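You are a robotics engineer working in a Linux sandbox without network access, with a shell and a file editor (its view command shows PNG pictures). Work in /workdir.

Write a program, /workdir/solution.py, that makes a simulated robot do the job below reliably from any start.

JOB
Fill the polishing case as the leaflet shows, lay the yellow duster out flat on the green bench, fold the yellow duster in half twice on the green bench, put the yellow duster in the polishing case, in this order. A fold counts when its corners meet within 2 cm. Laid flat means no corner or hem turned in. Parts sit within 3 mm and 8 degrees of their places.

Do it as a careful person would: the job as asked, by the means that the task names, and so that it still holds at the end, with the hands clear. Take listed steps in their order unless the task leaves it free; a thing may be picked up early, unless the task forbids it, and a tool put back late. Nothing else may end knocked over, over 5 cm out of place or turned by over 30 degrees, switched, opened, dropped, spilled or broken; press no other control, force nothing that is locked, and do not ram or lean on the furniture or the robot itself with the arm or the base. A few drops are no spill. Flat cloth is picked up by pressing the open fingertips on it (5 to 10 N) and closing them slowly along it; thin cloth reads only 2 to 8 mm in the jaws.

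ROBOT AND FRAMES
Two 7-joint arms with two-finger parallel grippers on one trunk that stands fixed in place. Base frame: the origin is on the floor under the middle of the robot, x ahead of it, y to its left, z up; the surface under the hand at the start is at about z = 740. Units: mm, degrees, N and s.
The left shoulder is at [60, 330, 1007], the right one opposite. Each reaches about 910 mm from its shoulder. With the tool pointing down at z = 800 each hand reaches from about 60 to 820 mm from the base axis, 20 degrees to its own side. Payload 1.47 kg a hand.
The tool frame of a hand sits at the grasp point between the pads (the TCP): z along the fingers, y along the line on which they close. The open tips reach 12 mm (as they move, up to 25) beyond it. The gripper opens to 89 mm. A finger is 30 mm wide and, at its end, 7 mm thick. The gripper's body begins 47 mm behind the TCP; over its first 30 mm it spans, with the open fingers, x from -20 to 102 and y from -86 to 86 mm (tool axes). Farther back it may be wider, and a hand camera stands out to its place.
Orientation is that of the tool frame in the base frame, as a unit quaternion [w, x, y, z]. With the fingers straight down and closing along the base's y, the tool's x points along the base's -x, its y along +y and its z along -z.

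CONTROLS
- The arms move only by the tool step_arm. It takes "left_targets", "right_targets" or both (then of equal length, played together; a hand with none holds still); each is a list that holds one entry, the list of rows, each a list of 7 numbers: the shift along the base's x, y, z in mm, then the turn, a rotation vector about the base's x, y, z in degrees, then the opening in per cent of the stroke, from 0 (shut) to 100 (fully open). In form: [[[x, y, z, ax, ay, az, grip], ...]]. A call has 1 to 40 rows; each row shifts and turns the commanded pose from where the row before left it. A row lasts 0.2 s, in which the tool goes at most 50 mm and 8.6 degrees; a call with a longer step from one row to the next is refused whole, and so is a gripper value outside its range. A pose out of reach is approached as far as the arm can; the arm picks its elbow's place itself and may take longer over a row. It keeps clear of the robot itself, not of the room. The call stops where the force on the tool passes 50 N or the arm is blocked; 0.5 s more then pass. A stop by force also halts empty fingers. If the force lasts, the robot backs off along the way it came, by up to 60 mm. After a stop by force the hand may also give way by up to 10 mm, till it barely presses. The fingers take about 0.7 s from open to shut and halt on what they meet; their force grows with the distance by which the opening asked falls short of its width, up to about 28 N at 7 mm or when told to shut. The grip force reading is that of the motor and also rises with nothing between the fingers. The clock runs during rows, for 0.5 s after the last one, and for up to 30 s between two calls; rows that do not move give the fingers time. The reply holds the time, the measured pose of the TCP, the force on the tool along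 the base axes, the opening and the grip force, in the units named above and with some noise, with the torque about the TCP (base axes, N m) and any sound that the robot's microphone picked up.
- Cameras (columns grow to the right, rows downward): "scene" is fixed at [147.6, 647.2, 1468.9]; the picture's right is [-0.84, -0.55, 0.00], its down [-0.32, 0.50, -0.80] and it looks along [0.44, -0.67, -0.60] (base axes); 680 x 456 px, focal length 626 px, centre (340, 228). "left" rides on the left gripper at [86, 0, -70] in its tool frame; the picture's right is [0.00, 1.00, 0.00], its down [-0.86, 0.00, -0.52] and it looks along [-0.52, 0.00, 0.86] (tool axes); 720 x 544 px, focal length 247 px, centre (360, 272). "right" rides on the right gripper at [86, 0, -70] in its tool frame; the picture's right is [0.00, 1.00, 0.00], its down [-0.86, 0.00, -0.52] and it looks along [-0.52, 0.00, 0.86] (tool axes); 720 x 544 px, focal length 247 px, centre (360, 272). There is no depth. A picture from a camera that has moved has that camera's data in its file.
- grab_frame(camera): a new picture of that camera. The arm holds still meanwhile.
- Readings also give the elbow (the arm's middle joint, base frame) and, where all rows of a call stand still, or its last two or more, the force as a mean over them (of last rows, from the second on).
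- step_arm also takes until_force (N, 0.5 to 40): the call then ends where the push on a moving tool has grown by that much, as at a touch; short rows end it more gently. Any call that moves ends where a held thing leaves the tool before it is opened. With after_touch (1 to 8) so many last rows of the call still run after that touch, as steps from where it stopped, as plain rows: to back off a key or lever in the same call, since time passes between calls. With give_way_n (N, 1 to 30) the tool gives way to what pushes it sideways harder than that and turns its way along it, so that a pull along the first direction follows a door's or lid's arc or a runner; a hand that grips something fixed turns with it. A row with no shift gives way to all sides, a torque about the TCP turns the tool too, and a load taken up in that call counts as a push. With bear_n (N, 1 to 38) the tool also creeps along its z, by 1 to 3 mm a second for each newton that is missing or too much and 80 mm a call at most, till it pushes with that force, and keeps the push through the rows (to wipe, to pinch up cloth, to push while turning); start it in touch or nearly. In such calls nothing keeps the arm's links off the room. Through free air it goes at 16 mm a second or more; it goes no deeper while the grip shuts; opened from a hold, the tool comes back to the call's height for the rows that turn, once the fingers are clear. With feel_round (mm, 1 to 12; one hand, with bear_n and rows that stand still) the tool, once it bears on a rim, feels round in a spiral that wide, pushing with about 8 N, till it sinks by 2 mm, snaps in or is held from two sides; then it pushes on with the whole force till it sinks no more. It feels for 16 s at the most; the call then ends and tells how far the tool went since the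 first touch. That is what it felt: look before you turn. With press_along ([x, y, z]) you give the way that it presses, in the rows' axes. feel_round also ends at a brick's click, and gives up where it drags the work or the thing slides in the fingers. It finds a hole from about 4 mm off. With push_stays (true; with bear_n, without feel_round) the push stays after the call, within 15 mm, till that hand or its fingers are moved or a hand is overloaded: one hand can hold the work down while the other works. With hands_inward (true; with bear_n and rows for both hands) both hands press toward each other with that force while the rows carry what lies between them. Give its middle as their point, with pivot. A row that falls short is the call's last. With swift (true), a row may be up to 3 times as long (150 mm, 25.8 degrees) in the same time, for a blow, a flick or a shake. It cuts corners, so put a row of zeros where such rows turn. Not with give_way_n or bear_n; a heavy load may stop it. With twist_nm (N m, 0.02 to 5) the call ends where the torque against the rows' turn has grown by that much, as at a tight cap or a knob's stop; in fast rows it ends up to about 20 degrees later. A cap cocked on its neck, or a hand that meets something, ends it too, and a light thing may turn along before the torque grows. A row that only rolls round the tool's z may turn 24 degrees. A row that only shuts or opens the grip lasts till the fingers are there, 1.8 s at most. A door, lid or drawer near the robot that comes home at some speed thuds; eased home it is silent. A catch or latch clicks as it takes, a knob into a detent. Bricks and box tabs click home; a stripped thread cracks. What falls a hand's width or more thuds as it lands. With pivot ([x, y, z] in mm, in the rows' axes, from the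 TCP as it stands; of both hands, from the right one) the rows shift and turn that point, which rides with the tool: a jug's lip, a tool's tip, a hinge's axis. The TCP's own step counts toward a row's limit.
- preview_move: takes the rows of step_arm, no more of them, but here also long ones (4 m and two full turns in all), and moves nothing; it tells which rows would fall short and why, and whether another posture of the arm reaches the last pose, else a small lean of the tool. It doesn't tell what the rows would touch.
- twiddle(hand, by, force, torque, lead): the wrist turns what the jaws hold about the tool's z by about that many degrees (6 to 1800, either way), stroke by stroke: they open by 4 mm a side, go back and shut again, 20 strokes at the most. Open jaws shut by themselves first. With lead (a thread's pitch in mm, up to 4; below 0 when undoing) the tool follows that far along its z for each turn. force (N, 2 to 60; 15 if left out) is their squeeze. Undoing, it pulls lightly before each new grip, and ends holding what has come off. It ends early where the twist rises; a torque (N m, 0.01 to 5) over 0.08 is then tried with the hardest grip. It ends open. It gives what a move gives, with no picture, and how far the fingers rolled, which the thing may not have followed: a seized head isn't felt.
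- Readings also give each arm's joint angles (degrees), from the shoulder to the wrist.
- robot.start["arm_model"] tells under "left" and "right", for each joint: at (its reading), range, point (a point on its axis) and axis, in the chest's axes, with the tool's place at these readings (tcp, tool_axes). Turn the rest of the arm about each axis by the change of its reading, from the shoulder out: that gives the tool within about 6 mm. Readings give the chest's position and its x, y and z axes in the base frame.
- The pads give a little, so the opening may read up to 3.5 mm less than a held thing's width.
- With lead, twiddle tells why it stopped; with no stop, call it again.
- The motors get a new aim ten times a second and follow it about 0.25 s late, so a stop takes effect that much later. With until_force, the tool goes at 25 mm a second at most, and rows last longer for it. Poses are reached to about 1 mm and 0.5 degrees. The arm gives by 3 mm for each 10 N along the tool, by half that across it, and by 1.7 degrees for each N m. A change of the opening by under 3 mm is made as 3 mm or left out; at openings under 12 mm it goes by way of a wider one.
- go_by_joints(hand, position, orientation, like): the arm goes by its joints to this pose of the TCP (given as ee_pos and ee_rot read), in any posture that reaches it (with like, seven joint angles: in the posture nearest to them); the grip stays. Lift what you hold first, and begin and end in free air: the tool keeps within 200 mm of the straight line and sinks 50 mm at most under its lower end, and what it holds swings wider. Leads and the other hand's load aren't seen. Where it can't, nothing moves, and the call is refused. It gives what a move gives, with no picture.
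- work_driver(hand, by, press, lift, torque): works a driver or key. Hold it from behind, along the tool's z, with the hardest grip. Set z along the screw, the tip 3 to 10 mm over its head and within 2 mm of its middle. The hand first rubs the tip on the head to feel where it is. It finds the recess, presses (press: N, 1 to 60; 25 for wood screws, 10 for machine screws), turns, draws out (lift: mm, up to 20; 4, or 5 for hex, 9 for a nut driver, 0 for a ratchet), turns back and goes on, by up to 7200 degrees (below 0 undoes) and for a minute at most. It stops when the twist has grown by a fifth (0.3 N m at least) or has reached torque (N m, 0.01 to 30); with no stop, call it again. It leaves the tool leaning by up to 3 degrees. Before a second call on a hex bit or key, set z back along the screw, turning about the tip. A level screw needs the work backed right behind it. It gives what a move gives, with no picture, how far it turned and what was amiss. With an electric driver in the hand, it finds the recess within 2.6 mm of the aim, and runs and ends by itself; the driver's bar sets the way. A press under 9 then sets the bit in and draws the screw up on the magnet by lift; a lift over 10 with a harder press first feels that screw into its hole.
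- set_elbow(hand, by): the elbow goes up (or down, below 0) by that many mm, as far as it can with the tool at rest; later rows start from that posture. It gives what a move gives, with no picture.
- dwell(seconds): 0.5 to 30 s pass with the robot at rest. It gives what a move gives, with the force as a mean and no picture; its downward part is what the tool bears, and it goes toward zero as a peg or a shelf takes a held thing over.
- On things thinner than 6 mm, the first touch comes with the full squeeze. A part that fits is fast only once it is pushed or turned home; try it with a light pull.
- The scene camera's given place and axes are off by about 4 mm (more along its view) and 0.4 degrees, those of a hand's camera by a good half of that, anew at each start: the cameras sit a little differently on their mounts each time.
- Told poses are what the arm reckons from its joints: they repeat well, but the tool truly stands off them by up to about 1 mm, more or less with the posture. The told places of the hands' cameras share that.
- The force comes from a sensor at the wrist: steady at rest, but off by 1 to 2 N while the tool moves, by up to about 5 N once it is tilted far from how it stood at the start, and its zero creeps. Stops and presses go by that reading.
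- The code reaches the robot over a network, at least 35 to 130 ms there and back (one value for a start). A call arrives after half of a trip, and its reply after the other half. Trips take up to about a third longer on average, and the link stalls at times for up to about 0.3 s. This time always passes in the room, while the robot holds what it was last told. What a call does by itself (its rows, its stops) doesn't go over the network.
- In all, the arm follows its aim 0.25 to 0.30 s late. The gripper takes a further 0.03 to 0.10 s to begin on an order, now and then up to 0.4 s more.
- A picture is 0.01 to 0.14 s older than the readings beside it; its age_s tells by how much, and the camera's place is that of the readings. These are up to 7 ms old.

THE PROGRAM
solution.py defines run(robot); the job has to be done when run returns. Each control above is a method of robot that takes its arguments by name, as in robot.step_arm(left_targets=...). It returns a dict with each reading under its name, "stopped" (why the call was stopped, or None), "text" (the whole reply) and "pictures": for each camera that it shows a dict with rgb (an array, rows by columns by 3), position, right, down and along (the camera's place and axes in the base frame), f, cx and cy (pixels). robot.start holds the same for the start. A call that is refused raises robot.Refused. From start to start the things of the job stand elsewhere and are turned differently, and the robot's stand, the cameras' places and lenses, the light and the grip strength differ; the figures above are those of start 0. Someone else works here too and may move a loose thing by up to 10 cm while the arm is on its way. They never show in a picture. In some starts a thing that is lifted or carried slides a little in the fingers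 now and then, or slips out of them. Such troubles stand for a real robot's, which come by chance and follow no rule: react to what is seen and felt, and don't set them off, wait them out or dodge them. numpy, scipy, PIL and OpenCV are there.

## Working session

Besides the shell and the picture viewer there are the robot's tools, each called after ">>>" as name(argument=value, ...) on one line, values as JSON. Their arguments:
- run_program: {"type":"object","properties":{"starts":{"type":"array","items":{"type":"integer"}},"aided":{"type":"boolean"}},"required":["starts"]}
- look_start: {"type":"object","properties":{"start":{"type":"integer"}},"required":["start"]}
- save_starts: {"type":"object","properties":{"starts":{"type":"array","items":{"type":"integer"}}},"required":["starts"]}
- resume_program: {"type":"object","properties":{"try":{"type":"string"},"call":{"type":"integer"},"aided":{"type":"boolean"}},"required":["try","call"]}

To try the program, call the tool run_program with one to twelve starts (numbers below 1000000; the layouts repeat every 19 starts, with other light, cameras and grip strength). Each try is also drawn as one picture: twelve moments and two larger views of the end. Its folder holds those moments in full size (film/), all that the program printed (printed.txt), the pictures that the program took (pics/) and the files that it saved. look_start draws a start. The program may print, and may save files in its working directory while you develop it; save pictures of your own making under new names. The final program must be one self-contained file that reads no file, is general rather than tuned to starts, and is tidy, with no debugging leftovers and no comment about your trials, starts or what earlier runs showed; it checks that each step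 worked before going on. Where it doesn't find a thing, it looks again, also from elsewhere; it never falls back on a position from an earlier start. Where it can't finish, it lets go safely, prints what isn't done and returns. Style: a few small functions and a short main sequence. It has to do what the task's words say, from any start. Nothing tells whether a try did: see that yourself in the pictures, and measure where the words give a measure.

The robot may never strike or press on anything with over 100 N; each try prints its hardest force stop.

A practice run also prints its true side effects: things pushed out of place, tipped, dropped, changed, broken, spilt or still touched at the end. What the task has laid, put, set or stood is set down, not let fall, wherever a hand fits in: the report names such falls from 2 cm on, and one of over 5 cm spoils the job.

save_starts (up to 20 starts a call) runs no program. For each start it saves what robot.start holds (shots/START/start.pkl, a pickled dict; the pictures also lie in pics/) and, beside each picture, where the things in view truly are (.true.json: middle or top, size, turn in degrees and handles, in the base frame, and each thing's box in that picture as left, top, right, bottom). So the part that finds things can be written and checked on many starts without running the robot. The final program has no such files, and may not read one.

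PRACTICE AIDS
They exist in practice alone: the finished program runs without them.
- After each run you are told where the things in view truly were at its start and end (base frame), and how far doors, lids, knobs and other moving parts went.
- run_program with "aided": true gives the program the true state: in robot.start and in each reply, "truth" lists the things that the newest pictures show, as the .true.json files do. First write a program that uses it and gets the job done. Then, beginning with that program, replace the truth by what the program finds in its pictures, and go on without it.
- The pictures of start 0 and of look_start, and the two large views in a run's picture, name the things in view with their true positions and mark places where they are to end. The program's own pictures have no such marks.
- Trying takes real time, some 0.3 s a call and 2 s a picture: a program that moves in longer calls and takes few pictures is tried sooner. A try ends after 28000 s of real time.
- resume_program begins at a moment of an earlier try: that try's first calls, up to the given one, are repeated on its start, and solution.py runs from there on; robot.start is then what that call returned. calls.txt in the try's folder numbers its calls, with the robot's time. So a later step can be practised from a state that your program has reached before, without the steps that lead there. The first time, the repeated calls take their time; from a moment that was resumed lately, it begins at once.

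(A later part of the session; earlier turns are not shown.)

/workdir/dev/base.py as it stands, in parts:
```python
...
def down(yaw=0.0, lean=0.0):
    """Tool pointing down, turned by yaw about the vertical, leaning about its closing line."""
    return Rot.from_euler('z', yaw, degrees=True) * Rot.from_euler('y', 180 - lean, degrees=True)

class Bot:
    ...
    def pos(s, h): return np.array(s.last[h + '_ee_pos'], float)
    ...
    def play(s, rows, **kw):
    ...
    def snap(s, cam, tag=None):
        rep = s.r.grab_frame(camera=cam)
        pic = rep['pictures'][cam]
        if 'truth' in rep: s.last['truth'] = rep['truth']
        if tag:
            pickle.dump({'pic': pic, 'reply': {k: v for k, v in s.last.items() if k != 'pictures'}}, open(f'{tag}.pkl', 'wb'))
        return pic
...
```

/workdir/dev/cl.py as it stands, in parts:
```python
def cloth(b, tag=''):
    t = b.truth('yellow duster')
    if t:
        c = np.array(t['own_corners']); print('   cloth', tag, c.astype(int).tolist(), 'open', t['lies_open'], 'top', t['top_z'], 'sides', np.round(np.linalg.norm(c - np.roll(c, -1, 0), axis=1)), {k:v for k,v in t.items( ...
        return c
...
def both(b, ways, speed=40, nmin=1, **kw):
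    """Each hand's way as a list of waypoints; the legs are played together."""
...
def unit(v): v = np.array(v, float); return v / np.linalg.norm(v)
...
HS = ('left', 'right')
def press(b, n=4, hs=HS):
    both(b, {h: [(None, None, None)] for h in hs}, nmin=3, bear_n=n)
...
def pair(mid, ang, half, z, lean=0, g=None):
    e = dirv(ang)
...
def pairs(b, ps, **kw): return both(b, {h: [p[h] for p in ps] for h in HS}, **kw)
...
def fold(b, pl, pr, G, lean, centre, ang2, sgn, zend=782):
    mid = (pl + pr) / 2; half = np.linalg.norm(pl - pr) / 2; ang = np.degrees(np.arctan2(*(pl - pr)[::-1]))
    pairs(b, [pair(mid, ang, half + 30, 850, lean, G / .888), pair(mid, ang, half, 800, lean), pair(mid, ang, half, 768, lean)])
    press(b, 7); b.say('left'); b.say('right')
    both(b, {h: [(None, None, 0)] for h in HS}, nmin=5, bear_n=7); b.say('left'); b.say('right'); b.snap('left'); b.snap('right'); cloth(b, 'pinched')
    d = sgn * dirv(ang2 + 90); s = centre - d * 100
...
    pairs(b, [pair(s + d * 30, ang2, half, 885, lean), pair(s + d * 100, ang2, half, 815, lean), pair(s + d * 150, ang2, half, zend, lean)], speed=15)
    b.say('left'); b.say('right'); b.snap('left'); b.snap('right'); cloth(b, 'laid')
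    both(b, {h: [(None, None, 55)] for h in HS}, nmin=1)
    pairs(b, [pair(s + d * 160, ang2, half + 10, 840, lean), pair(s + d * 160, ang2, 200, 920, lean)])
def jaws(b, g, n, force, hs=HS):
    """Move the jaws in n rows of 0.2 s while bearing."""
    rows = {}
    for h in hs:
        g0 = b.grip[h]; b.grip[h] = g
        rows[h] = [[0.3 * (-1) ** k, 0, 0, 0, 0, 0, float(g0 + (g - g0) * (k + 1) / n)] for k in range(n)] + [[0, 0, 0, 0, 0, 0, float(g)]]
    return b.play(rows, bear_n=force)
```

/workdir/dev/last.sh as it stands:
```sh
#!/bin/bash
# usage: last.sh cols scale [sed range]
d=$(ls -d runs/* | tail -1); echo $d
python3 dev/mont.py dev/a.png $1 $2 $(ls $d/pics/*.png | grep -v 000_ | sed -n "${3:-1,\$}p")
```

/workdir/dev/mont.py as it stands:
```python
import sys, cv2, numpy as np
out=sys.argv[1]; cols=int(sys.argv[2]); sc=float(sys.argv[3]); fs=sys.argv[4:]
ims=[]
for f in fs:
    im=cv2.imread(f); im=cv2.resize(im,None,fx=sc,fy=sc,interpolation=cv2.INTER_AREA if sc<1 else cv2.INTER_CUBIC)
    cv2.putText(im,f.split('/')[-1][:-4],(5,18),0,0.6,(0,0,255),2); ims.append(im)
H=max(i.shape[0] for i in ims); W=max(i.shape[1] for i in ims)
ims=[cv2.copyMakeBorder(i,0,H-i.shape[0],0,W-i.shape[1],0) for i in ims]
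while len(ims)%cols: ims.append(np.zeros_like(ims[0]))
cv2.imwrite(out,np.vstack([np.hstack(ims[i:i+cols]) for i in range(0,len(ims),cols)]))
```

View /workdir/dev/a.png

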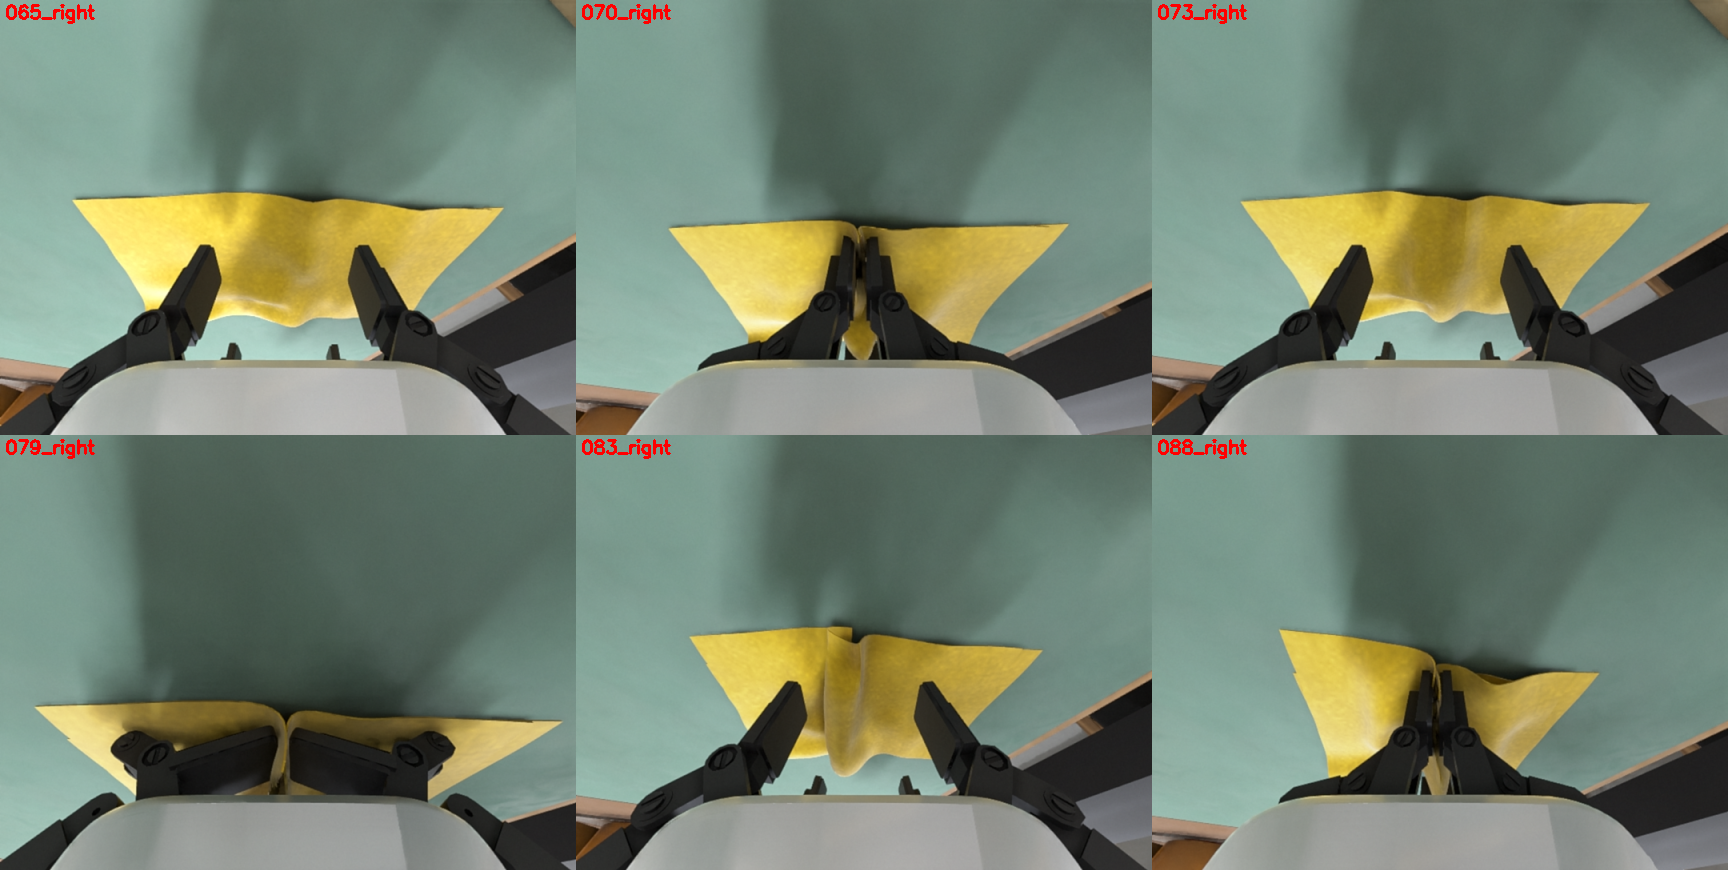

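```bash
cd /workdir; python3 - <<'EOF'
s=open('dev/cl.py').read()
s=s.replace("pair(mid, ang, half, 768, lean)])","pair(mid, ang, half, 768 if G < 60 else 761, lean)])")
s=s.replace("both(b, {h: [(None, None, 0)] for h in HS}, nmin=5, bear_n=7)","jaws(b, 0, int(G / 12), 7)")
open('dev/cl.py','w').write(s)
EOF
cat > dev/e10.py <<'EOF'
def run(robot):
    b = Bot(robot)
    b.snap('left'); c = cloth(b, 'fold1')
    hem = c[:, :2].mean(0); e = unit((c[2] + c[3] - c[0] - c[1])[:2]); n = np.array([-e[1], e[0]])
    pr, pl = hem + n * 18, hem + n * 132
    fold(b, pl, pr, 78, 4, np.array([480., 60]), 90, 1, 785)
    both(b, {'left': [([450, 330, 950], None, 100)]})
    both(b, {'right': [([480, 130, 880], down(90), 100)]})
    b.snap('right'); b.snap('scene'); c = cloth(b, 'fold2')
EOF
cat dev/base.py dev/cl.py dev/e10.py > solution.py
```

```text
(no output)
```

>>> resume_program(try="runs/015_start9", call=40, aided=true)

```text
start 9: the program ran to its end; ended at 115 s after 17 calls; force stops 0; side effects: none; picture: runs/017_start9/film.png
truly, at the start (base frame, mm): white compound bar middle [448.0, -257.0, 783.0], turned -87.0 degrees; red compound bar middle [393.0, -157.0, 783.0], turned -35.0 degrees; blue compound bar middle [405.0, -292.0, 783.0], turned -54.0 degrees; hard buffing wheel middle [395.0, -387.0, 762.0], turned -78.0 degrees; yellow duster middle [701.0, 299.0, 753.0], its own corners [[593.0, 216.0, 741.0], [810.0, 234.0, 741.0], [796.0, 390.0, 741.0], [596.0, 377.0, 741.0]], 40% lying open; green bench top [745.0, -192.0, 740.0], turned -90.0 degrees; polishing case top [584.0, -217.0, 758.0], turned -90.0 degrees; polishing board middle [542.0, -265.0, 746.0], turned -90.0 degrees; polishing case middle [584.0, -265.0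, 779.0], turned -90.0 degrees
truly, at the end (base frame, mm): white compound bar middle [448.0, -257.0, 783.0], turned -87.0 degrees; red compound bar middle [393.0, -157.0, 783.0], turned -35.0 degrees; blue compound bar middle [405.0, -292.0, 783.0], turned -54.0 degrees; yellow duster middle [469.0, 56.0, 746.0], its own corners [[567.0, 19.0, 741.0], [521.0, -13.0, 741.0], [542.0, -19.0, 742.0], [536.0, -15.0, 741.0]], 29% lying open; green bench top [745.0, -192.0, 740.0], turned -90.0 degrees; polishing board middle [542.0, -265.0, 746.0], turned -90.0 degrees; red tape gun middle [744.0, 579.0, 769.0], turned 10.0 degrees
   cloth fold1 [[434, -31, 741], [439, -30, 742], [713, 96, 742], [705, 100, 741]] open 0.54 top 759.0 sides [  5. 302.   9. 301.] {}
 left t 91.6 [518.3, 153.4, 756.9] [-115.5    1.6  176.1] F [-1.5, 0.4, 8.1] gap 79.2 gf 3.3 J [23.0, 23.2, -2.5, 126.4, 8.7, 27.9, 128.6]
 right t 91.6 [565.4, 50.5, 759.5] [  64.6   -1.5 -176.2] F [-1.0, -0.9, 7.5] gap 76.4 gf 3.2 J [35.5, 45.6, 0.5, 86.1, 4.9, 47.5, 97.1]
 left t 100.3 [519.1, 153.2, 767.1] [-115.2    2.3  176.2] F [0.5, -1.1, 6.1] gap 7.6 gf 9.9 J [23.6, 21.6, -3.0, 126.9, 8.1, 28.4, 129.0]
 right t 100.3 [566.6, 51.5, 767.3] [  64.6   -1.4 -176. ] F [-0.2, 0.8, 7.2] gap 4.8 gf 7.0 J [35.5, 44.7, 0.5, 86.3, 5.0, 47.8, 97.1]
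   cloth pinched [[461, -20, 741], [475, -14, 742], [679, 74, 742], [672, 81, 741]] open 0.4 top 785.0 sides [ 15. 222.  10. 234.] {}
   cloth hang [[545, 22, 741], [555, -10, 770], [589, -13, 766], [578, -13, 767]] open 0.12 top 911.0 sides [44. 34. 11. 55.] {}
 left t 107.2 [429.4, 117.2, 784.6] [-90.2   0.4 176. ] F [0.0, -0.5, 0.6] gap 2.4 gf 27.7 J [27.7, 10.1, 1.4, 140.0, 6.5, 27.9, 113.5]
 right t 107.2 [429.8, 3.5, 784.6] [  90.     0.2 -176.4] F [0.0, 0.1, 0.0] gap 4.4 gf 6.4 J [44.6, 20.3, -3.2, 124.6, 6.7, 32.8, 126.1]
   cloth laid [[567, 20, 741], [521, -13, 741], [541, -17, 741], [535, -15, 741]] open 0.23 top 789.0 sides [57. 20.  6. 47.] {}
   cloth fold2 [[567, 19, 741], [521, -13, 741], [542, -19, 742], [536, -15, 741]] open 0.29 top 773.0 sides [56. 22.  7. 46.] {}
```

```bash
cd /workdir; dev/last.sh 4 0.65 '3,$'; tail -1 $(ls -d runs/* | tail -1)/calls.txt
```

```text
runs/017_start9
57 115.1 s grab_frame
```

View /workdir/dev/a.png

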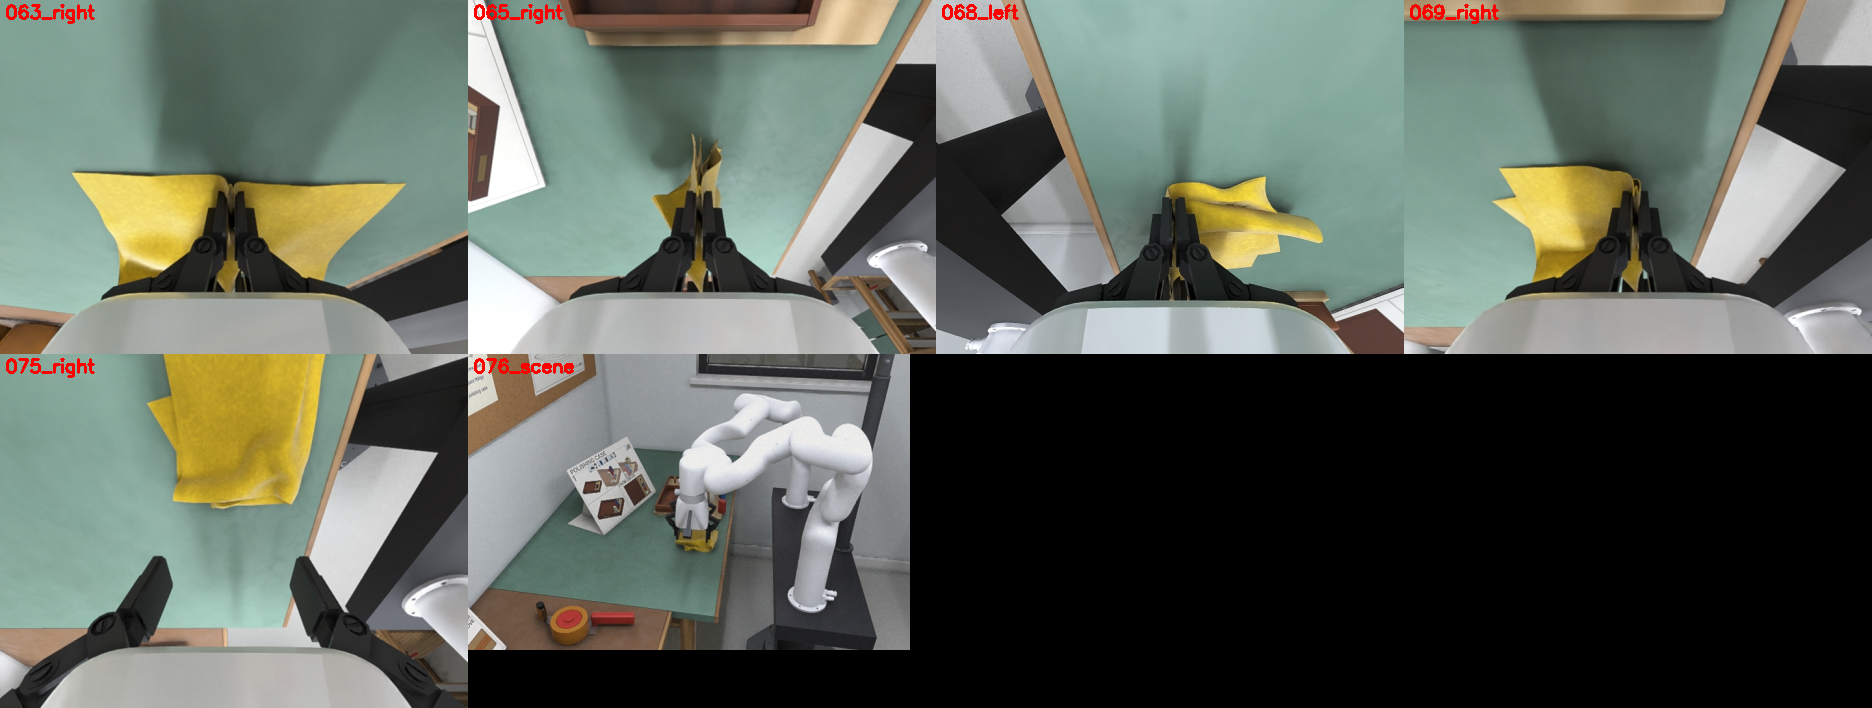

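```bash
cd /workdir; cat > dev/e10.py <<'EOF'
def gg(b, tag):
    L = b.last; print(tag, 'gaps', L['left_finger_gap'], L['right_finger_gap'], 'gf', L['left_gripper_force'], L['right_gripper_force'], 'Fz', L['left_force'][2], L['right_force'][2], 'z', L['left_ee_pos'][2], L['right_ee_pos'][2], 't', L['time_s'])
def raw(b, gs, **kw):
    b.play({h: [[0, 0, 0, 0, 0, 0, float(g)] for g in gs] for h in HS}, **kw); b.grip = {h: gs[-1] for h in HS}
def run(robot):
    b = Bot(robot)
    b.snap('left'); c = cloth(b, 'fold1')
    hem = c[:, :2].mean(0); e = unit((c[2] + c[3] - c[0] - c[1])[:2]); n = np.array([-e[1], e[0]])
    ang = np.degrees(np.arctan2(n[1], n[0])); G = 78; lean = 5
    mid = hem + n * 72; half = 54
    pairs(b, [pair(mid, ang, half + 30, 850, lean, G / .888), pair(mid, ang, half, 800, lean), pair(mid, ang, half, 761, lean)])
    press(b, 7); gg(b, 'press'); b.snap('left')
    for g in (75, 60, 45, 30):
        raw(b, [g], bear_n=7); gg(b, g)
    b.snap('left'); b.snap('right'); cloth(b)
    raw(b, [0], bear_n=7); gg(b, 0); b.snap('left'); b.snap('right'); cloth(b)
    raw(b, [0, 0, 0]); gg(b, 'wait')
    both(b, {h: [(b.pos(h) + [0, 0, 6], None, None)] for h in HS}); gg(b, 'up')
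    raw(b, [0, 0, 0]); gg(b, 'wait')
    both(b, {h: [(b.pos(h) + [0, 0, 40], None, None)] for h in HS}, speed=10); gg(b, 'up'); b.snap('left'); cloth(b)
    both(b, {h: [(b.pos(h) + [0, 0, 100], None, None)] for h in HS}, speed=15); gg(b, 'up'); b.snap('left'); cloth(b)
EOF
cat dev/base.py dev/cl.py dev/e10.py > solution.py
```

```text
(no output)
```

>>> resume_program(try="runs/015_start9", call=40, aided=true)

```text
start 9: the program ran to its end; ended at 111 s after 20 calls; force stops 0; side effects: lk duster is still touched; picture: runs/018_start9/film.png
truly, at the start (base frame, mm): white compound bar middle [448.0, -257.0, 783.0], turned -87.0 degrees; red compound bar middle [393.0, -157.0, 783.0], turned -35.0 degrees; blue compound bar middle [405.0, -292.0, 783.0], turned -54.0 degrees; hard buffing wheel middle [395.0, -387.0, 762.0], turned -78.0 degrees; yellow duster middle [701.0, 299.0, 753.0], its own corners [[593.0, 216.0, 741.0], [810.0, 234.0, 741.0], [796.0, 390.0, 741.0], [596.0, 377.0, 741.0]], 40% lying open; green bench top [745.0, -192.0, 740.0], turned -90.0 degrees; polishing case top [584.0, -217.0, 758.0], turned -90.0 degrees; polishing board middle [542.0, -265.0, 746.0], turned -90.0 degrees; polishing case middle [584.0, -265.0, 779.0], turned -90.0 degrees
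truly, at the end (base frame, mm): white compound bar middle [448.0, -257.0, 783.0], turned -87.0 degrees; red compound bar middle [393.0, -157.0, 783.0], turned -35.0 degrees; blue compound bar middle [405.0, -292.0, 783.0], turned -54.0 degrees; hard buffing wheel middle [395.0, -387.0, 762.0], turned -78.0 degrees; yellow duster middle [541.0, 100.0, 839.0], its own corners [[527.0, 56.0, 741.0], [549.0, 26.0, 771.0], [577.0, 44.0, 768.0], [563.0, 51.0, 769.0]], 11% lying open; green bench top [745.0, -192.0, 740.0], turned -90.0 degrees; polishing board middle [542.0, -265.0, 746.0], turned -90.0 degrees; polishing leaflet middle [885.0, -139.0, 873.0], turned -107.0 degrees; polishing case middle [584.0, -265.0, 779.0], turned -90.0 degrees
   cloth fold1 [[434, -31, 741], [439, -30, 742], [713, 96, 742], [705, 100, 741]] open 0.54 top 759.0 sides [  5. 302.   9. 301.] {}
press gaps 79.2 78.8 gf 1.4 2.4 Fz 6.6 6.8 z 757.6 758.6 t 91.7
75 gaps 67.6 66.4 gf 2.2 2.9 Fz 8.0 9.2 z 760.9 762.2 t 93.0
60 gaps 52.8 53.2 gf 2.3 1.8 Fz 9.2 8.2 z 764.0 764.9 t 94.3
45 gaps 38.4 40.4 gf 1.2 1.5 Fz 7.9 7.9 z 765.9 766.7 t 95.5
30 gaps 25.6 26.8 gf 2.0 1.3 Fz 7.9 7.7 z 766.9 767.6 t 96.8
   cloth  [[463, -22, 741], [464, -16, 742], [690, 85, 742], [683, 93, 741]] open 0.44 top 774.0 sides [  6. 248.  11. 248.] {}
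0 gaps 4.0 3.2 gf 8.7 5.4 Fz 8.4 5.6 z 766.1 767.2 t 102.7
   cloth  [[483, -17, 741], [485, -12, 742], [679, 81, 741], [671, 94, 741]] open 0.39 top 779.0 sides [  5. 215.  15. 218.] {}
wait gaps 4.0 3.2 gf 8.8 5.3 Fz 8.4 5.3 z 766.1 767.2 t 104.2
up gaps 4.0 3.2 gf 7.8 5.7 Fz 0.6 0.6 z 767.5 767.6 t 105.0
wait gaps 4.0 3.2 gf 8.2 5.2 Fz 0.8 -0.1 z 767.7 767.7 t 106.3
up gaps 3.2 3.2 gf 6.3 5.1 Fz -0.1 0.0 z 807.1 806.6 t 108.5
   cloth  [[490, -13, 741], [488, -11, 742], [660, 71, 742], [652, 85, 741]] open 0.35 top 818.0 sides [  3. 191.  16. 189.] {}
up gaps 3.2 3.2 gf 6.5 5.5 Fz -0.3 -0.5 z 908.0 905.9 t 110.7
   cloth  [[527, 56, 741], [549, 26, 772], [574, 42, 768], [561, 51, 769]] open 0.11 top 919.0 sides [48. 30. 16. 44.] {}
```

```bash
cd /workdir; d=$(ls -d runs/* | tail -1); python3 - $d <<'EOF'
import sys,glob,cv2,numpy as np
fs=sorted(glob.glob(sys.argv[1]+'/pics/*.png'))[2:]
ims=[cv2.resize(cv2.imread(f)[200:440,200:520],None,fx=1.5,fy=1.5,interpolation=cv2.INTER_CUBIC) for f in fs]
for i,f in zip(ims,fs): cv2.putText(i,f[-14:],(5,18),0,.6,(0,0,255),2)
while len(ims)%4: ims.append(ims[0]*0)
cv2.imwrite('dev/a.png',np.vstack([np.hstack(ims[i:i+4]) for i in range(0,len(ims),4)]))
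EOF
```

```text
(no output)
```

View /workdir/dev/a.png

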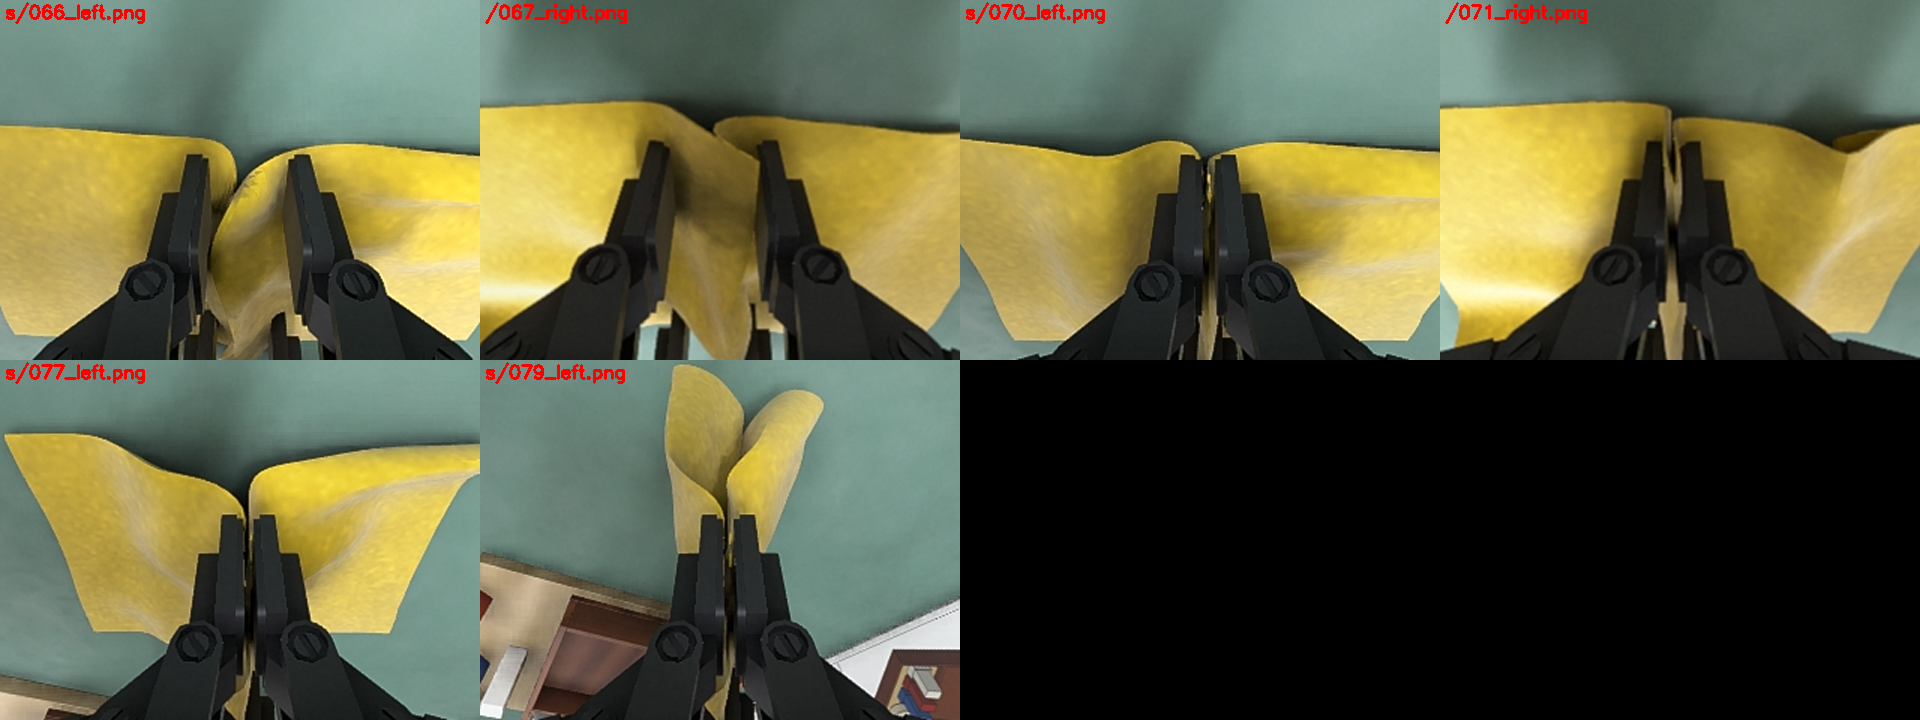

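```bash
cd /workdir; ls; ls dev runs; cat dev/base.py dev/cl.py
```

```text
dev
pics
runs
shots
solution.py
start0
dev:
a.png
b.png
base.py
cl.py
e1.py
e10.py
e2.py
e3.py
e4.py
e5.py
e6.py
e7.py
e8.py
e9.py
last.sh
m_left.png
m_right.png
m_scene.png
mont.py
montage.py
truths.py

runs:
002_start0
003_start0
004_start9
005_start9
006_start9
007_start9
008_start9
009_start9
010_start9
011_start9
012_start9
013_start10
014_start9
015_start9
016_start9
017_start9
018_start9
import time, pickle, os
import numpy as np
import cv2
from scipy.spatial.transform import Rotation as Rot

def down(yaw=0.0, lean=0.0):
    """Tool pointing down, turned by yaw about the vertical, leaning about its closing line."""
    return Rot.from_euler('z', yaw, degrees=True) * Rot.from_euler('y', 180 - lean, degrees=True)

class Bot:
    def __init__(s, robot):
        s.r = robot; s.last = robot.start
        s.grip = {h: min(100, robot.start[h + '_finger_gap'] / 0.888) for h in ('left', 'right')}
        s.n = 0
    def pos(s, h): return np.array(s.last[h + '_ee_pos'], float)
    def rot(s, h):
        w, x, y, z = s.last[h + '_ee_rot']; return Rot.from_quat([x, y, z, w])
    def rows(s, h, way, speed=40, turn=8, nmin=1):
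        p, R = s.pos(h), s.rot(h); out = []
        for q, Q, g in way:
            q = p if q is None else np.array(q, float); Q = R if Q is None else Q
            if g is not None: s.grip[h] = g
            v = (Q * R.inv()).as_rotvec(degrees=True)
            n = max(nmin, int(np.ceil(max(np.linalg.norm(q - p) / speed, np.linalg.norm(v) / turn))))
            out += [[*((q - p) / n), *(v / n), s.grip[h]] for _ in range(n)]
            p, R = q, Q
        return [[float(x) for x in r] for r in out]
    def play(s, rows, **kw):
        n = max(len(r) for r in rows.values())
        for h, r in rows.items():
            r += [[0.0] * 6 + [r[-1][6]]] * (n - len(r))
        for i in range(0, n, 40):
            s.last = s.r.step_arm(**{h + '_targets': [r[i:i + 40]] for h, r in rows.items()}, **kw)
            if s.last['stopped']:
                print('STOP', s.last['stopped']); break
        return s.last
    def go(s, h, p=None, R=None, g=None, speed=40, nmin=1, **kw):
        return s.play({h: s.rows(h, [(p, R, g)], speed, nmin=nmin)}, **kw)
    def snap(s, cam, tag=None):
        rep = s.r.grab_frame(camera=cam)
        pic = rep['pictures'][cam]
        if 'truth' in rep: s.last['truth'] = rep['truth']
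        if tag:
            pickle.dump({'pic': pic, 'reply': {k: v for k, v in s.last.items() if k != 'pictures'}}, open(f'{tag}.pkl', 'wb'))
        return pic
    def truth(s, name, top=False):
        for t in s.last.get('truth', []):
            if t['name'] == name and ('top' in t) == top: return t
    def say(s, h, tag=''):
        L = s.last
        print(tag, h, 't', L['time_s'], L[h + '_ee_pos'], np.round(s.rot(h).as_euler('zyx', degrees=True), 1), 'F', L[h + '_force'], 'gap', L[h + '_finger_gap'], 'gf', L[h + '_gripper_force'], 'J', L[h + '_joint angles'])
def cloth(b, tag=''):
    t = b.truth('yellow duster')
    if t:
        c = np.array(t['own_corners']); print('   cloth', tag, c.astype(int).tolist(), 'open', t['lies_open'], 'top', t['top_z'], 'sides', np.round(np.linalg.norm(c - np.roll(c, -1, 0), axis=1)), {k:v for k,v in t.items() if k not in('own_corners','corners','lies_open','top_z','name','centre')})
        return c
def P(p, z): return [p[0], p[1], z]
def both(b, ways, speed=40, nmin=1, **kw):
    """Each hand's way as a list of waypoints; the legs are played together."""
    hs = list(ways); rows = {h: [] for h in hs}; st = {h: (b.pos(h), b.rot(h)) for h in hs}
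    for i in range(len(ways[hs[0]])):
        leg = {}
        for h in hs:
            q, Q, g = ways[h][i]; p, R = st[h]
            q = p if q is None else np.array(q, float); Q = R if Q is None else Q
            leg[h] = (q - p, (Q * R.inv()).as_rotvec(degrees=True), b.grip[h], b.grip[h] if g is None else g); st[h] = (q, Q); b.grip[h] = leg[h][3]
        n = max(nmin, *[int(np.ceil(max(np.linalg.norm(d) / speed, np.linalg.norm(v) / 8))) for d, v, _, _ in leg.values()])
        for h, (d, v, g0, g1) in leg.items():
            rows[h] += [[float(x) for x in (*(d / n), *(v / n), g0 + (g1 - g0) * (k + 1) / n)] for k in range(n)]
    return b.play(rows, **kw)
def unit(v): v = np.array(v, float); return v / np.linalg.norm(v)
def posture(b, h, p, yaw):
    s = 1 if h == 'right' else -1
    a = np.degrees(np.arctan2(p[1] + s * 330, p[0] - 60))
    like = [s * a, 10, 0, 110, 0, 65, s * (180 - (yaw - a) % 360)]
    x, y, z, w = down(yaw).as_quat()
    b.last = b.r.go_by_joints(hand=h, position=[float(v) for v in p], orientation=[float(v) for v in (w, x, y, z)], like=[float(v) for v in like])
    b.say(h, 'posture')
HS = ('left', 'right')
def press(b, n=4, hs=HS):
    both(b, {h: [(None, None, None)] for h in hs}, nmin=3, bear_n=n)
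def lift(b, z=800, hs=HS):
    both(b, {h: [(P(b.pos(h), z), None, None)] for h in hs})
def dirv(a): return np.array([np.cos(np.radians(a)), np.sin(np.radians(a))])
def pair(mid, ang, half, z, lean=0, g=None):
    e = dirv(ang)
    return {'left': (P(mid + e * half, z), down(ang + 180, lean), g), 'right': (P(mid - e * half, z), down(ang + (0 if lean else 180), lean), g)}
def pairs(b, ps, **kw): return both(b, {h: [p[h] for p in ps] for h in HS}, **kw)
def turn(b, h, y0, y1, p):
    n = int(abs(y1 - y0) // 80) + 1; p0 = b.pos(h)
    both(b, {h: [(p0 + (np.array(p) - p0) * k / n, down(y0 + (y1 - y0) * k / n), None) for k in range(1, n + 1)]})
def fold(b, pl, pr, G, lean, centre, ang2, sgn, zend=782):
    mid = (pl + pr) / 2; half = np.linalg.norm(pl - pr) / 2; ang = np.degrees(np.arctan2(*(pl - pr)[::-1]))
    pairs(b, [pair(mid, ang, half + 30, 850, lean, G / .888), pair(mid, ang, half, 800, lean), pair(mid, ang, half, 768 if G < 60 else 761, lean)])
    press(b, 7); b.say('left'); b.say('right')
    jaws(b, 0, int(G / 12), 7); b.say('left'); b.say('right'); b.snap('left'); b.snap('right'); cloth(b, 'pinched')
    d = sgn * dirv(ang2 + 90); s = centre - d * 100
    pairs(b, [pair(mid, ang, half, 910, lean), *[pair(mid + (s - mid) * k / 4, ang + (ang2 - ang) * k / 4, half, 910, lean) for k in (1, 2, 3, 4)]], speed=20); b.snap('right'); cloth(b, 'hang')
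    pairs(b, [pair(s + d * 30, ang2, half, 885, lean), pair(s + d * 100, ang2, half, 815, lean), pair(s + d * 150, ang2, half, zend, lean)], speed=15)
    b.say('left'); b.say('right'); b.snap('left'); b.snap('right'); cloth(b, 'laid')
    both(b, {h: [(None, None, 55)] for h in HS}, nmin=1)
    pairs(b, [pair(s + d * 160, ang2, half + 10, 840, lean), pair(s + d * 160, ang2, 200, 920, lean)])
def jaws(b, g, n, force, hs=HS):
    """Move the jaws in n rows of 0.2 s while bearing."""
    rows = {}
    for h in hs:
        g0 = b.grip[h]; b.grip[h] = g
        rows[h] = [[0.3 * (-1) ** k, 0, 0, 0, 0, 0, float(g0 + (g - g0) * (k + 1) / n)] for k in range(n)] + [[0, 0, 0, 0, 0, 0, float(g)]]
    return b.play(rows, bear_n=force)
```

```bash
cd /workdir; cat dev/e3.py; echo ------; cat dev/e9.py; echo ------; cat dev/e10.py; cat dev/last.sh dev/mont.py; cat dev/truths.py
```

```text
def run(robot):
    b = Bot(robot)
    c = cloth(b)
    x0, y0 = 385, -30
    T = np.array([[x0, y0], [x0 + 300, y0], [x0 + 300, y0 + 300], [x0, y0 + 300]], float)
    U = np.array([[1, 1], [-1, 1], [-1, -1], [1, -1]]) * 21.
    p = c[0, :2] + U[0]
    posture(b, 'right', [500, -200, 1000], 90)
    posture(b, 'left', [520, 250, 1000], 270)
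    both(b, {'left': [(P(p, 850), down(270), 0), (P(p, 768), None, None)], 'right': [([500, -200, 1000], down(90), 0), (None, None, None)]})
    b.go('left', nmin=3, bear_n=4); b.say('left')
    b.go('left', P(T[0] + U[0] + [60, 40], b.pos('left')[2]), speed=15, bear_n=4); b.say('left', 'slid')
    b.go('left', P(b.pos('left'), 800)); b.snap('scene'); c = cloth(b)
    pl, pr = c[3, :2] + U[3], c[0, :2] + U[0]
    b.go('left', P(pl, 800))
    both(b, {'left': [(P(pl, 800), None, 0), (P(pl, 768), None, None)], 'right': [(P(pr, 850), None, 0), (P(pr, 768), None, None)]})
    press(b); b.say('left'); b.say('right')
    both(b, {'left': [(P(T[3] + U[3], b.pos('left')[2]), None, None)], 'right': [(P(T[0] + U[0], b.pos('right')[2]), None, None)]}, speed=15, bear_n=4); b.say('left'); b.say('right')
    lift(b)
    b.snap('scene'); c = cloth(b)
    pl, pr = c[2, :2] + U[2], c[1, :2] + U[1]
    both(b, {'left': [(P(pl, 800), None, 0), (P(pl, 768), None, None)], 'right': [(P(pr, 800), None, 0), (P(pr, 768), None, None)]}); print(b.last['text'][-400:])
    press(b); b.say('left'); b.say('right')
    both(b, {'left': [(P(T[2] + U[2], b.pos('left')[2]), None, None)], 'right': [(P(T[1] + U[1], b.pos('right')[2]), None, None)]}, speed=10, bear_n=4); b.say('left'); b.say('right')
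    lift(b)
    b.snap('scene'); c = cloth(b)
    both(b, {'left': [([540, 150, 1000], None, 100)], 'right': [([500, -150, 950], None, 100)]})
    b.snap('left'); cloth(b)
------
def run(robot):
    b = Bot(robot)
    b.snap('left'); c = cloth(b)
    pl, pr = (c[2, :2] + c[3, :2]) / 2 + [0, -18], (c[0, :2] + c[1, :2]) / 2 + [0, 18]
    b.go('left', P(pl, 900))
    turn(b, 'right', 90, 270, P(pr - [0, 50], 900))
    centre = np.array([540., 100])
    fold(b, pl, pr, 50, 0, centre, 25, 1)
    both(b, {'right': [([450, -150, 930], None, None)]})
    b.go('left', P(centre + [0, 40], 980), down(270)); b.snap('left'); c = cloth(b, 'fold1')
    hem = c[:, :2].mean(0); e = unit((c[2] + c[3] - c[0] - c[1])[:2]); n = np.array([-e[1], e[0]])
    pr, pl = hem + n * 17, hem + n * 131
    ang = np.degrees(np.arctan2(n[1], n[0]))
    turn(b, 'left', 270, ang + 180, P(pl + n * 100, 900)); turn(b, 'right', 205, ang, P(pr - n * 100, 900))
    b.say('left'); b.say('right')
    fold(b, pl, pr, 55, 6, np.array([480., 60]), 90, 1, 785)
    b.snap('left'); b.snap('right'); c = cloth(b, 'fold2')
------
def gg(b, tag):
    L = b.last; print(tag, 'gaps', L['left_finger_gap'], L['right_finger_gap'], 'gf', L['left_gripper_force'], L['right_gripper_force'], 'Fz', L['left_force'][2], L['right_force'][2], 'z', L['left_ee_pos'][2], L['right_ee_pos'][2], 't', L['time_s'])
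def raw(b, gs, **kw):
    b.play({h: [[0, 0, 0, 0, 0, 0, float(g)] for g in gs] for h in HS}, **kw); b.grip = {h: gs[-1] for h in HS}
def run(robot):
    b = Bot(robot)
    b.snap('left'); c = cloth(b, 'fold1')
    hem = c[:, :2].mean(0); e = unit((c[2] + c[3] - c[0] - c[1])[:2]); n = np.array([-e[1], e[0]])
    ang = np.degrees(np.arctan2(n[1], n[0])); G = 78; lean = 5
    mid = hem + n * 72; half = 54
    pairs(b, [pair(mid, ang, half + 30, 850, lean, G / .888), pair(mid, ang, half, 800, lean), pair(mid, ang, half, 761, lean)])
    press(b, 7); gg(b, 'press'); b.snap('left')
    for g in (75, 60, 45, 30):
        raw(b, [g], bear_n=7); gg(b, g)
    b.snap('left'); b.snap('right'); cloth(b)
    raw(b, [0], bear_n=7); gg(b, 0); b.snap('left'); b.snap('right'); cloth(b)
    raw(b, [0, 0, 0]); gg(b, 'wait')
    both(b, {h: [(b.pos(h) + [0, 0, 6], None, None)] for h in HS}); gg(b, 'up')
    raw(b, [0, 0, 0]); gg(b, 'wait')
    both(b, {h: [(b.pos(h) + [0, 0, 40], None, None)] for h in HS}, speed=10); gg(b, 'up'); b.snap('left'); cloth(b)
    both(b, {h: [(b.pos(h) + [0, 0, 100], None, None)] for h in HS}, speed=15); gg(b, 'up'); b.snap('left'); cloth(b)
#!/bin/bash
# usage: last.sh cols scale [sed range]
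d=$(ls -d runs/* | tail -1); echo $d
python3 dev/mont.py dev/a.png $1 $2 $(ls $d/pics/*.png | grep -v 000_ | sed -n "${3:-1,\$}p")
import sys, cv2, numpy as np
out=sys.argv[1]; cols=int(sys.argv[2]); sc=float(sys.argv[3]); fs=sys.argv[4:]
ims=[]
for f in fs:
    im=cv2.imread(f); im=cv2.resize(im,None,fx=sc,fy=sc,interpolation=cv2.INTER_AREA if sc<1 else cv2.INTER_CUBIC)
    cv2.putText(im,f.split('/')[-1][:-4],(5,18),0,0.6,(0,0,255),2); ims.append(im)
H=max(i.shape[0] for i in ims); W=max(i.shape[1] for i in ims)
ims=[cv2.copyMakeBorder(i,0,H-i.shape[0],0,W-i.shape[1],0) for i in ims]
while len(ims)%cols: ims.append(np.zeros_like(ims[0]))
cv2.imwrite(out,np.vstack([np.hstack(ims[i:i+cols]) for i in range(0,len(ims),cols)]))
import json,glob,pickle
for s in range(19):
    d=pickle.load(open(f'shots/{s}/start.pkl','rb'))
    th={}
    for c in ['scene','left','right']:
        for t in json.load(open(f'shots/{s}/pics/000_{c}.true.json'))['things']:
            th[(t['name'],'top' in t)]=t
    print('==',s,'L',d['left_ee_pos'],'R',d['right_ee_pos'],'chest',d['chest position'])
    for k,t in sorted(th.items()):
        if 'corners' in t: print('  ',k[0],[int(x) for x in t['centre']],t['top_z'],t['lies_open'],[[int(x) for x in c] for c in t['own_corners']])
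        else: print('  ',k[0],[int(x) for x in t.get('centre',t.get('top'))],[int(x) for x in t['size']],t['yaw'],t.get('tilt') or '')
```

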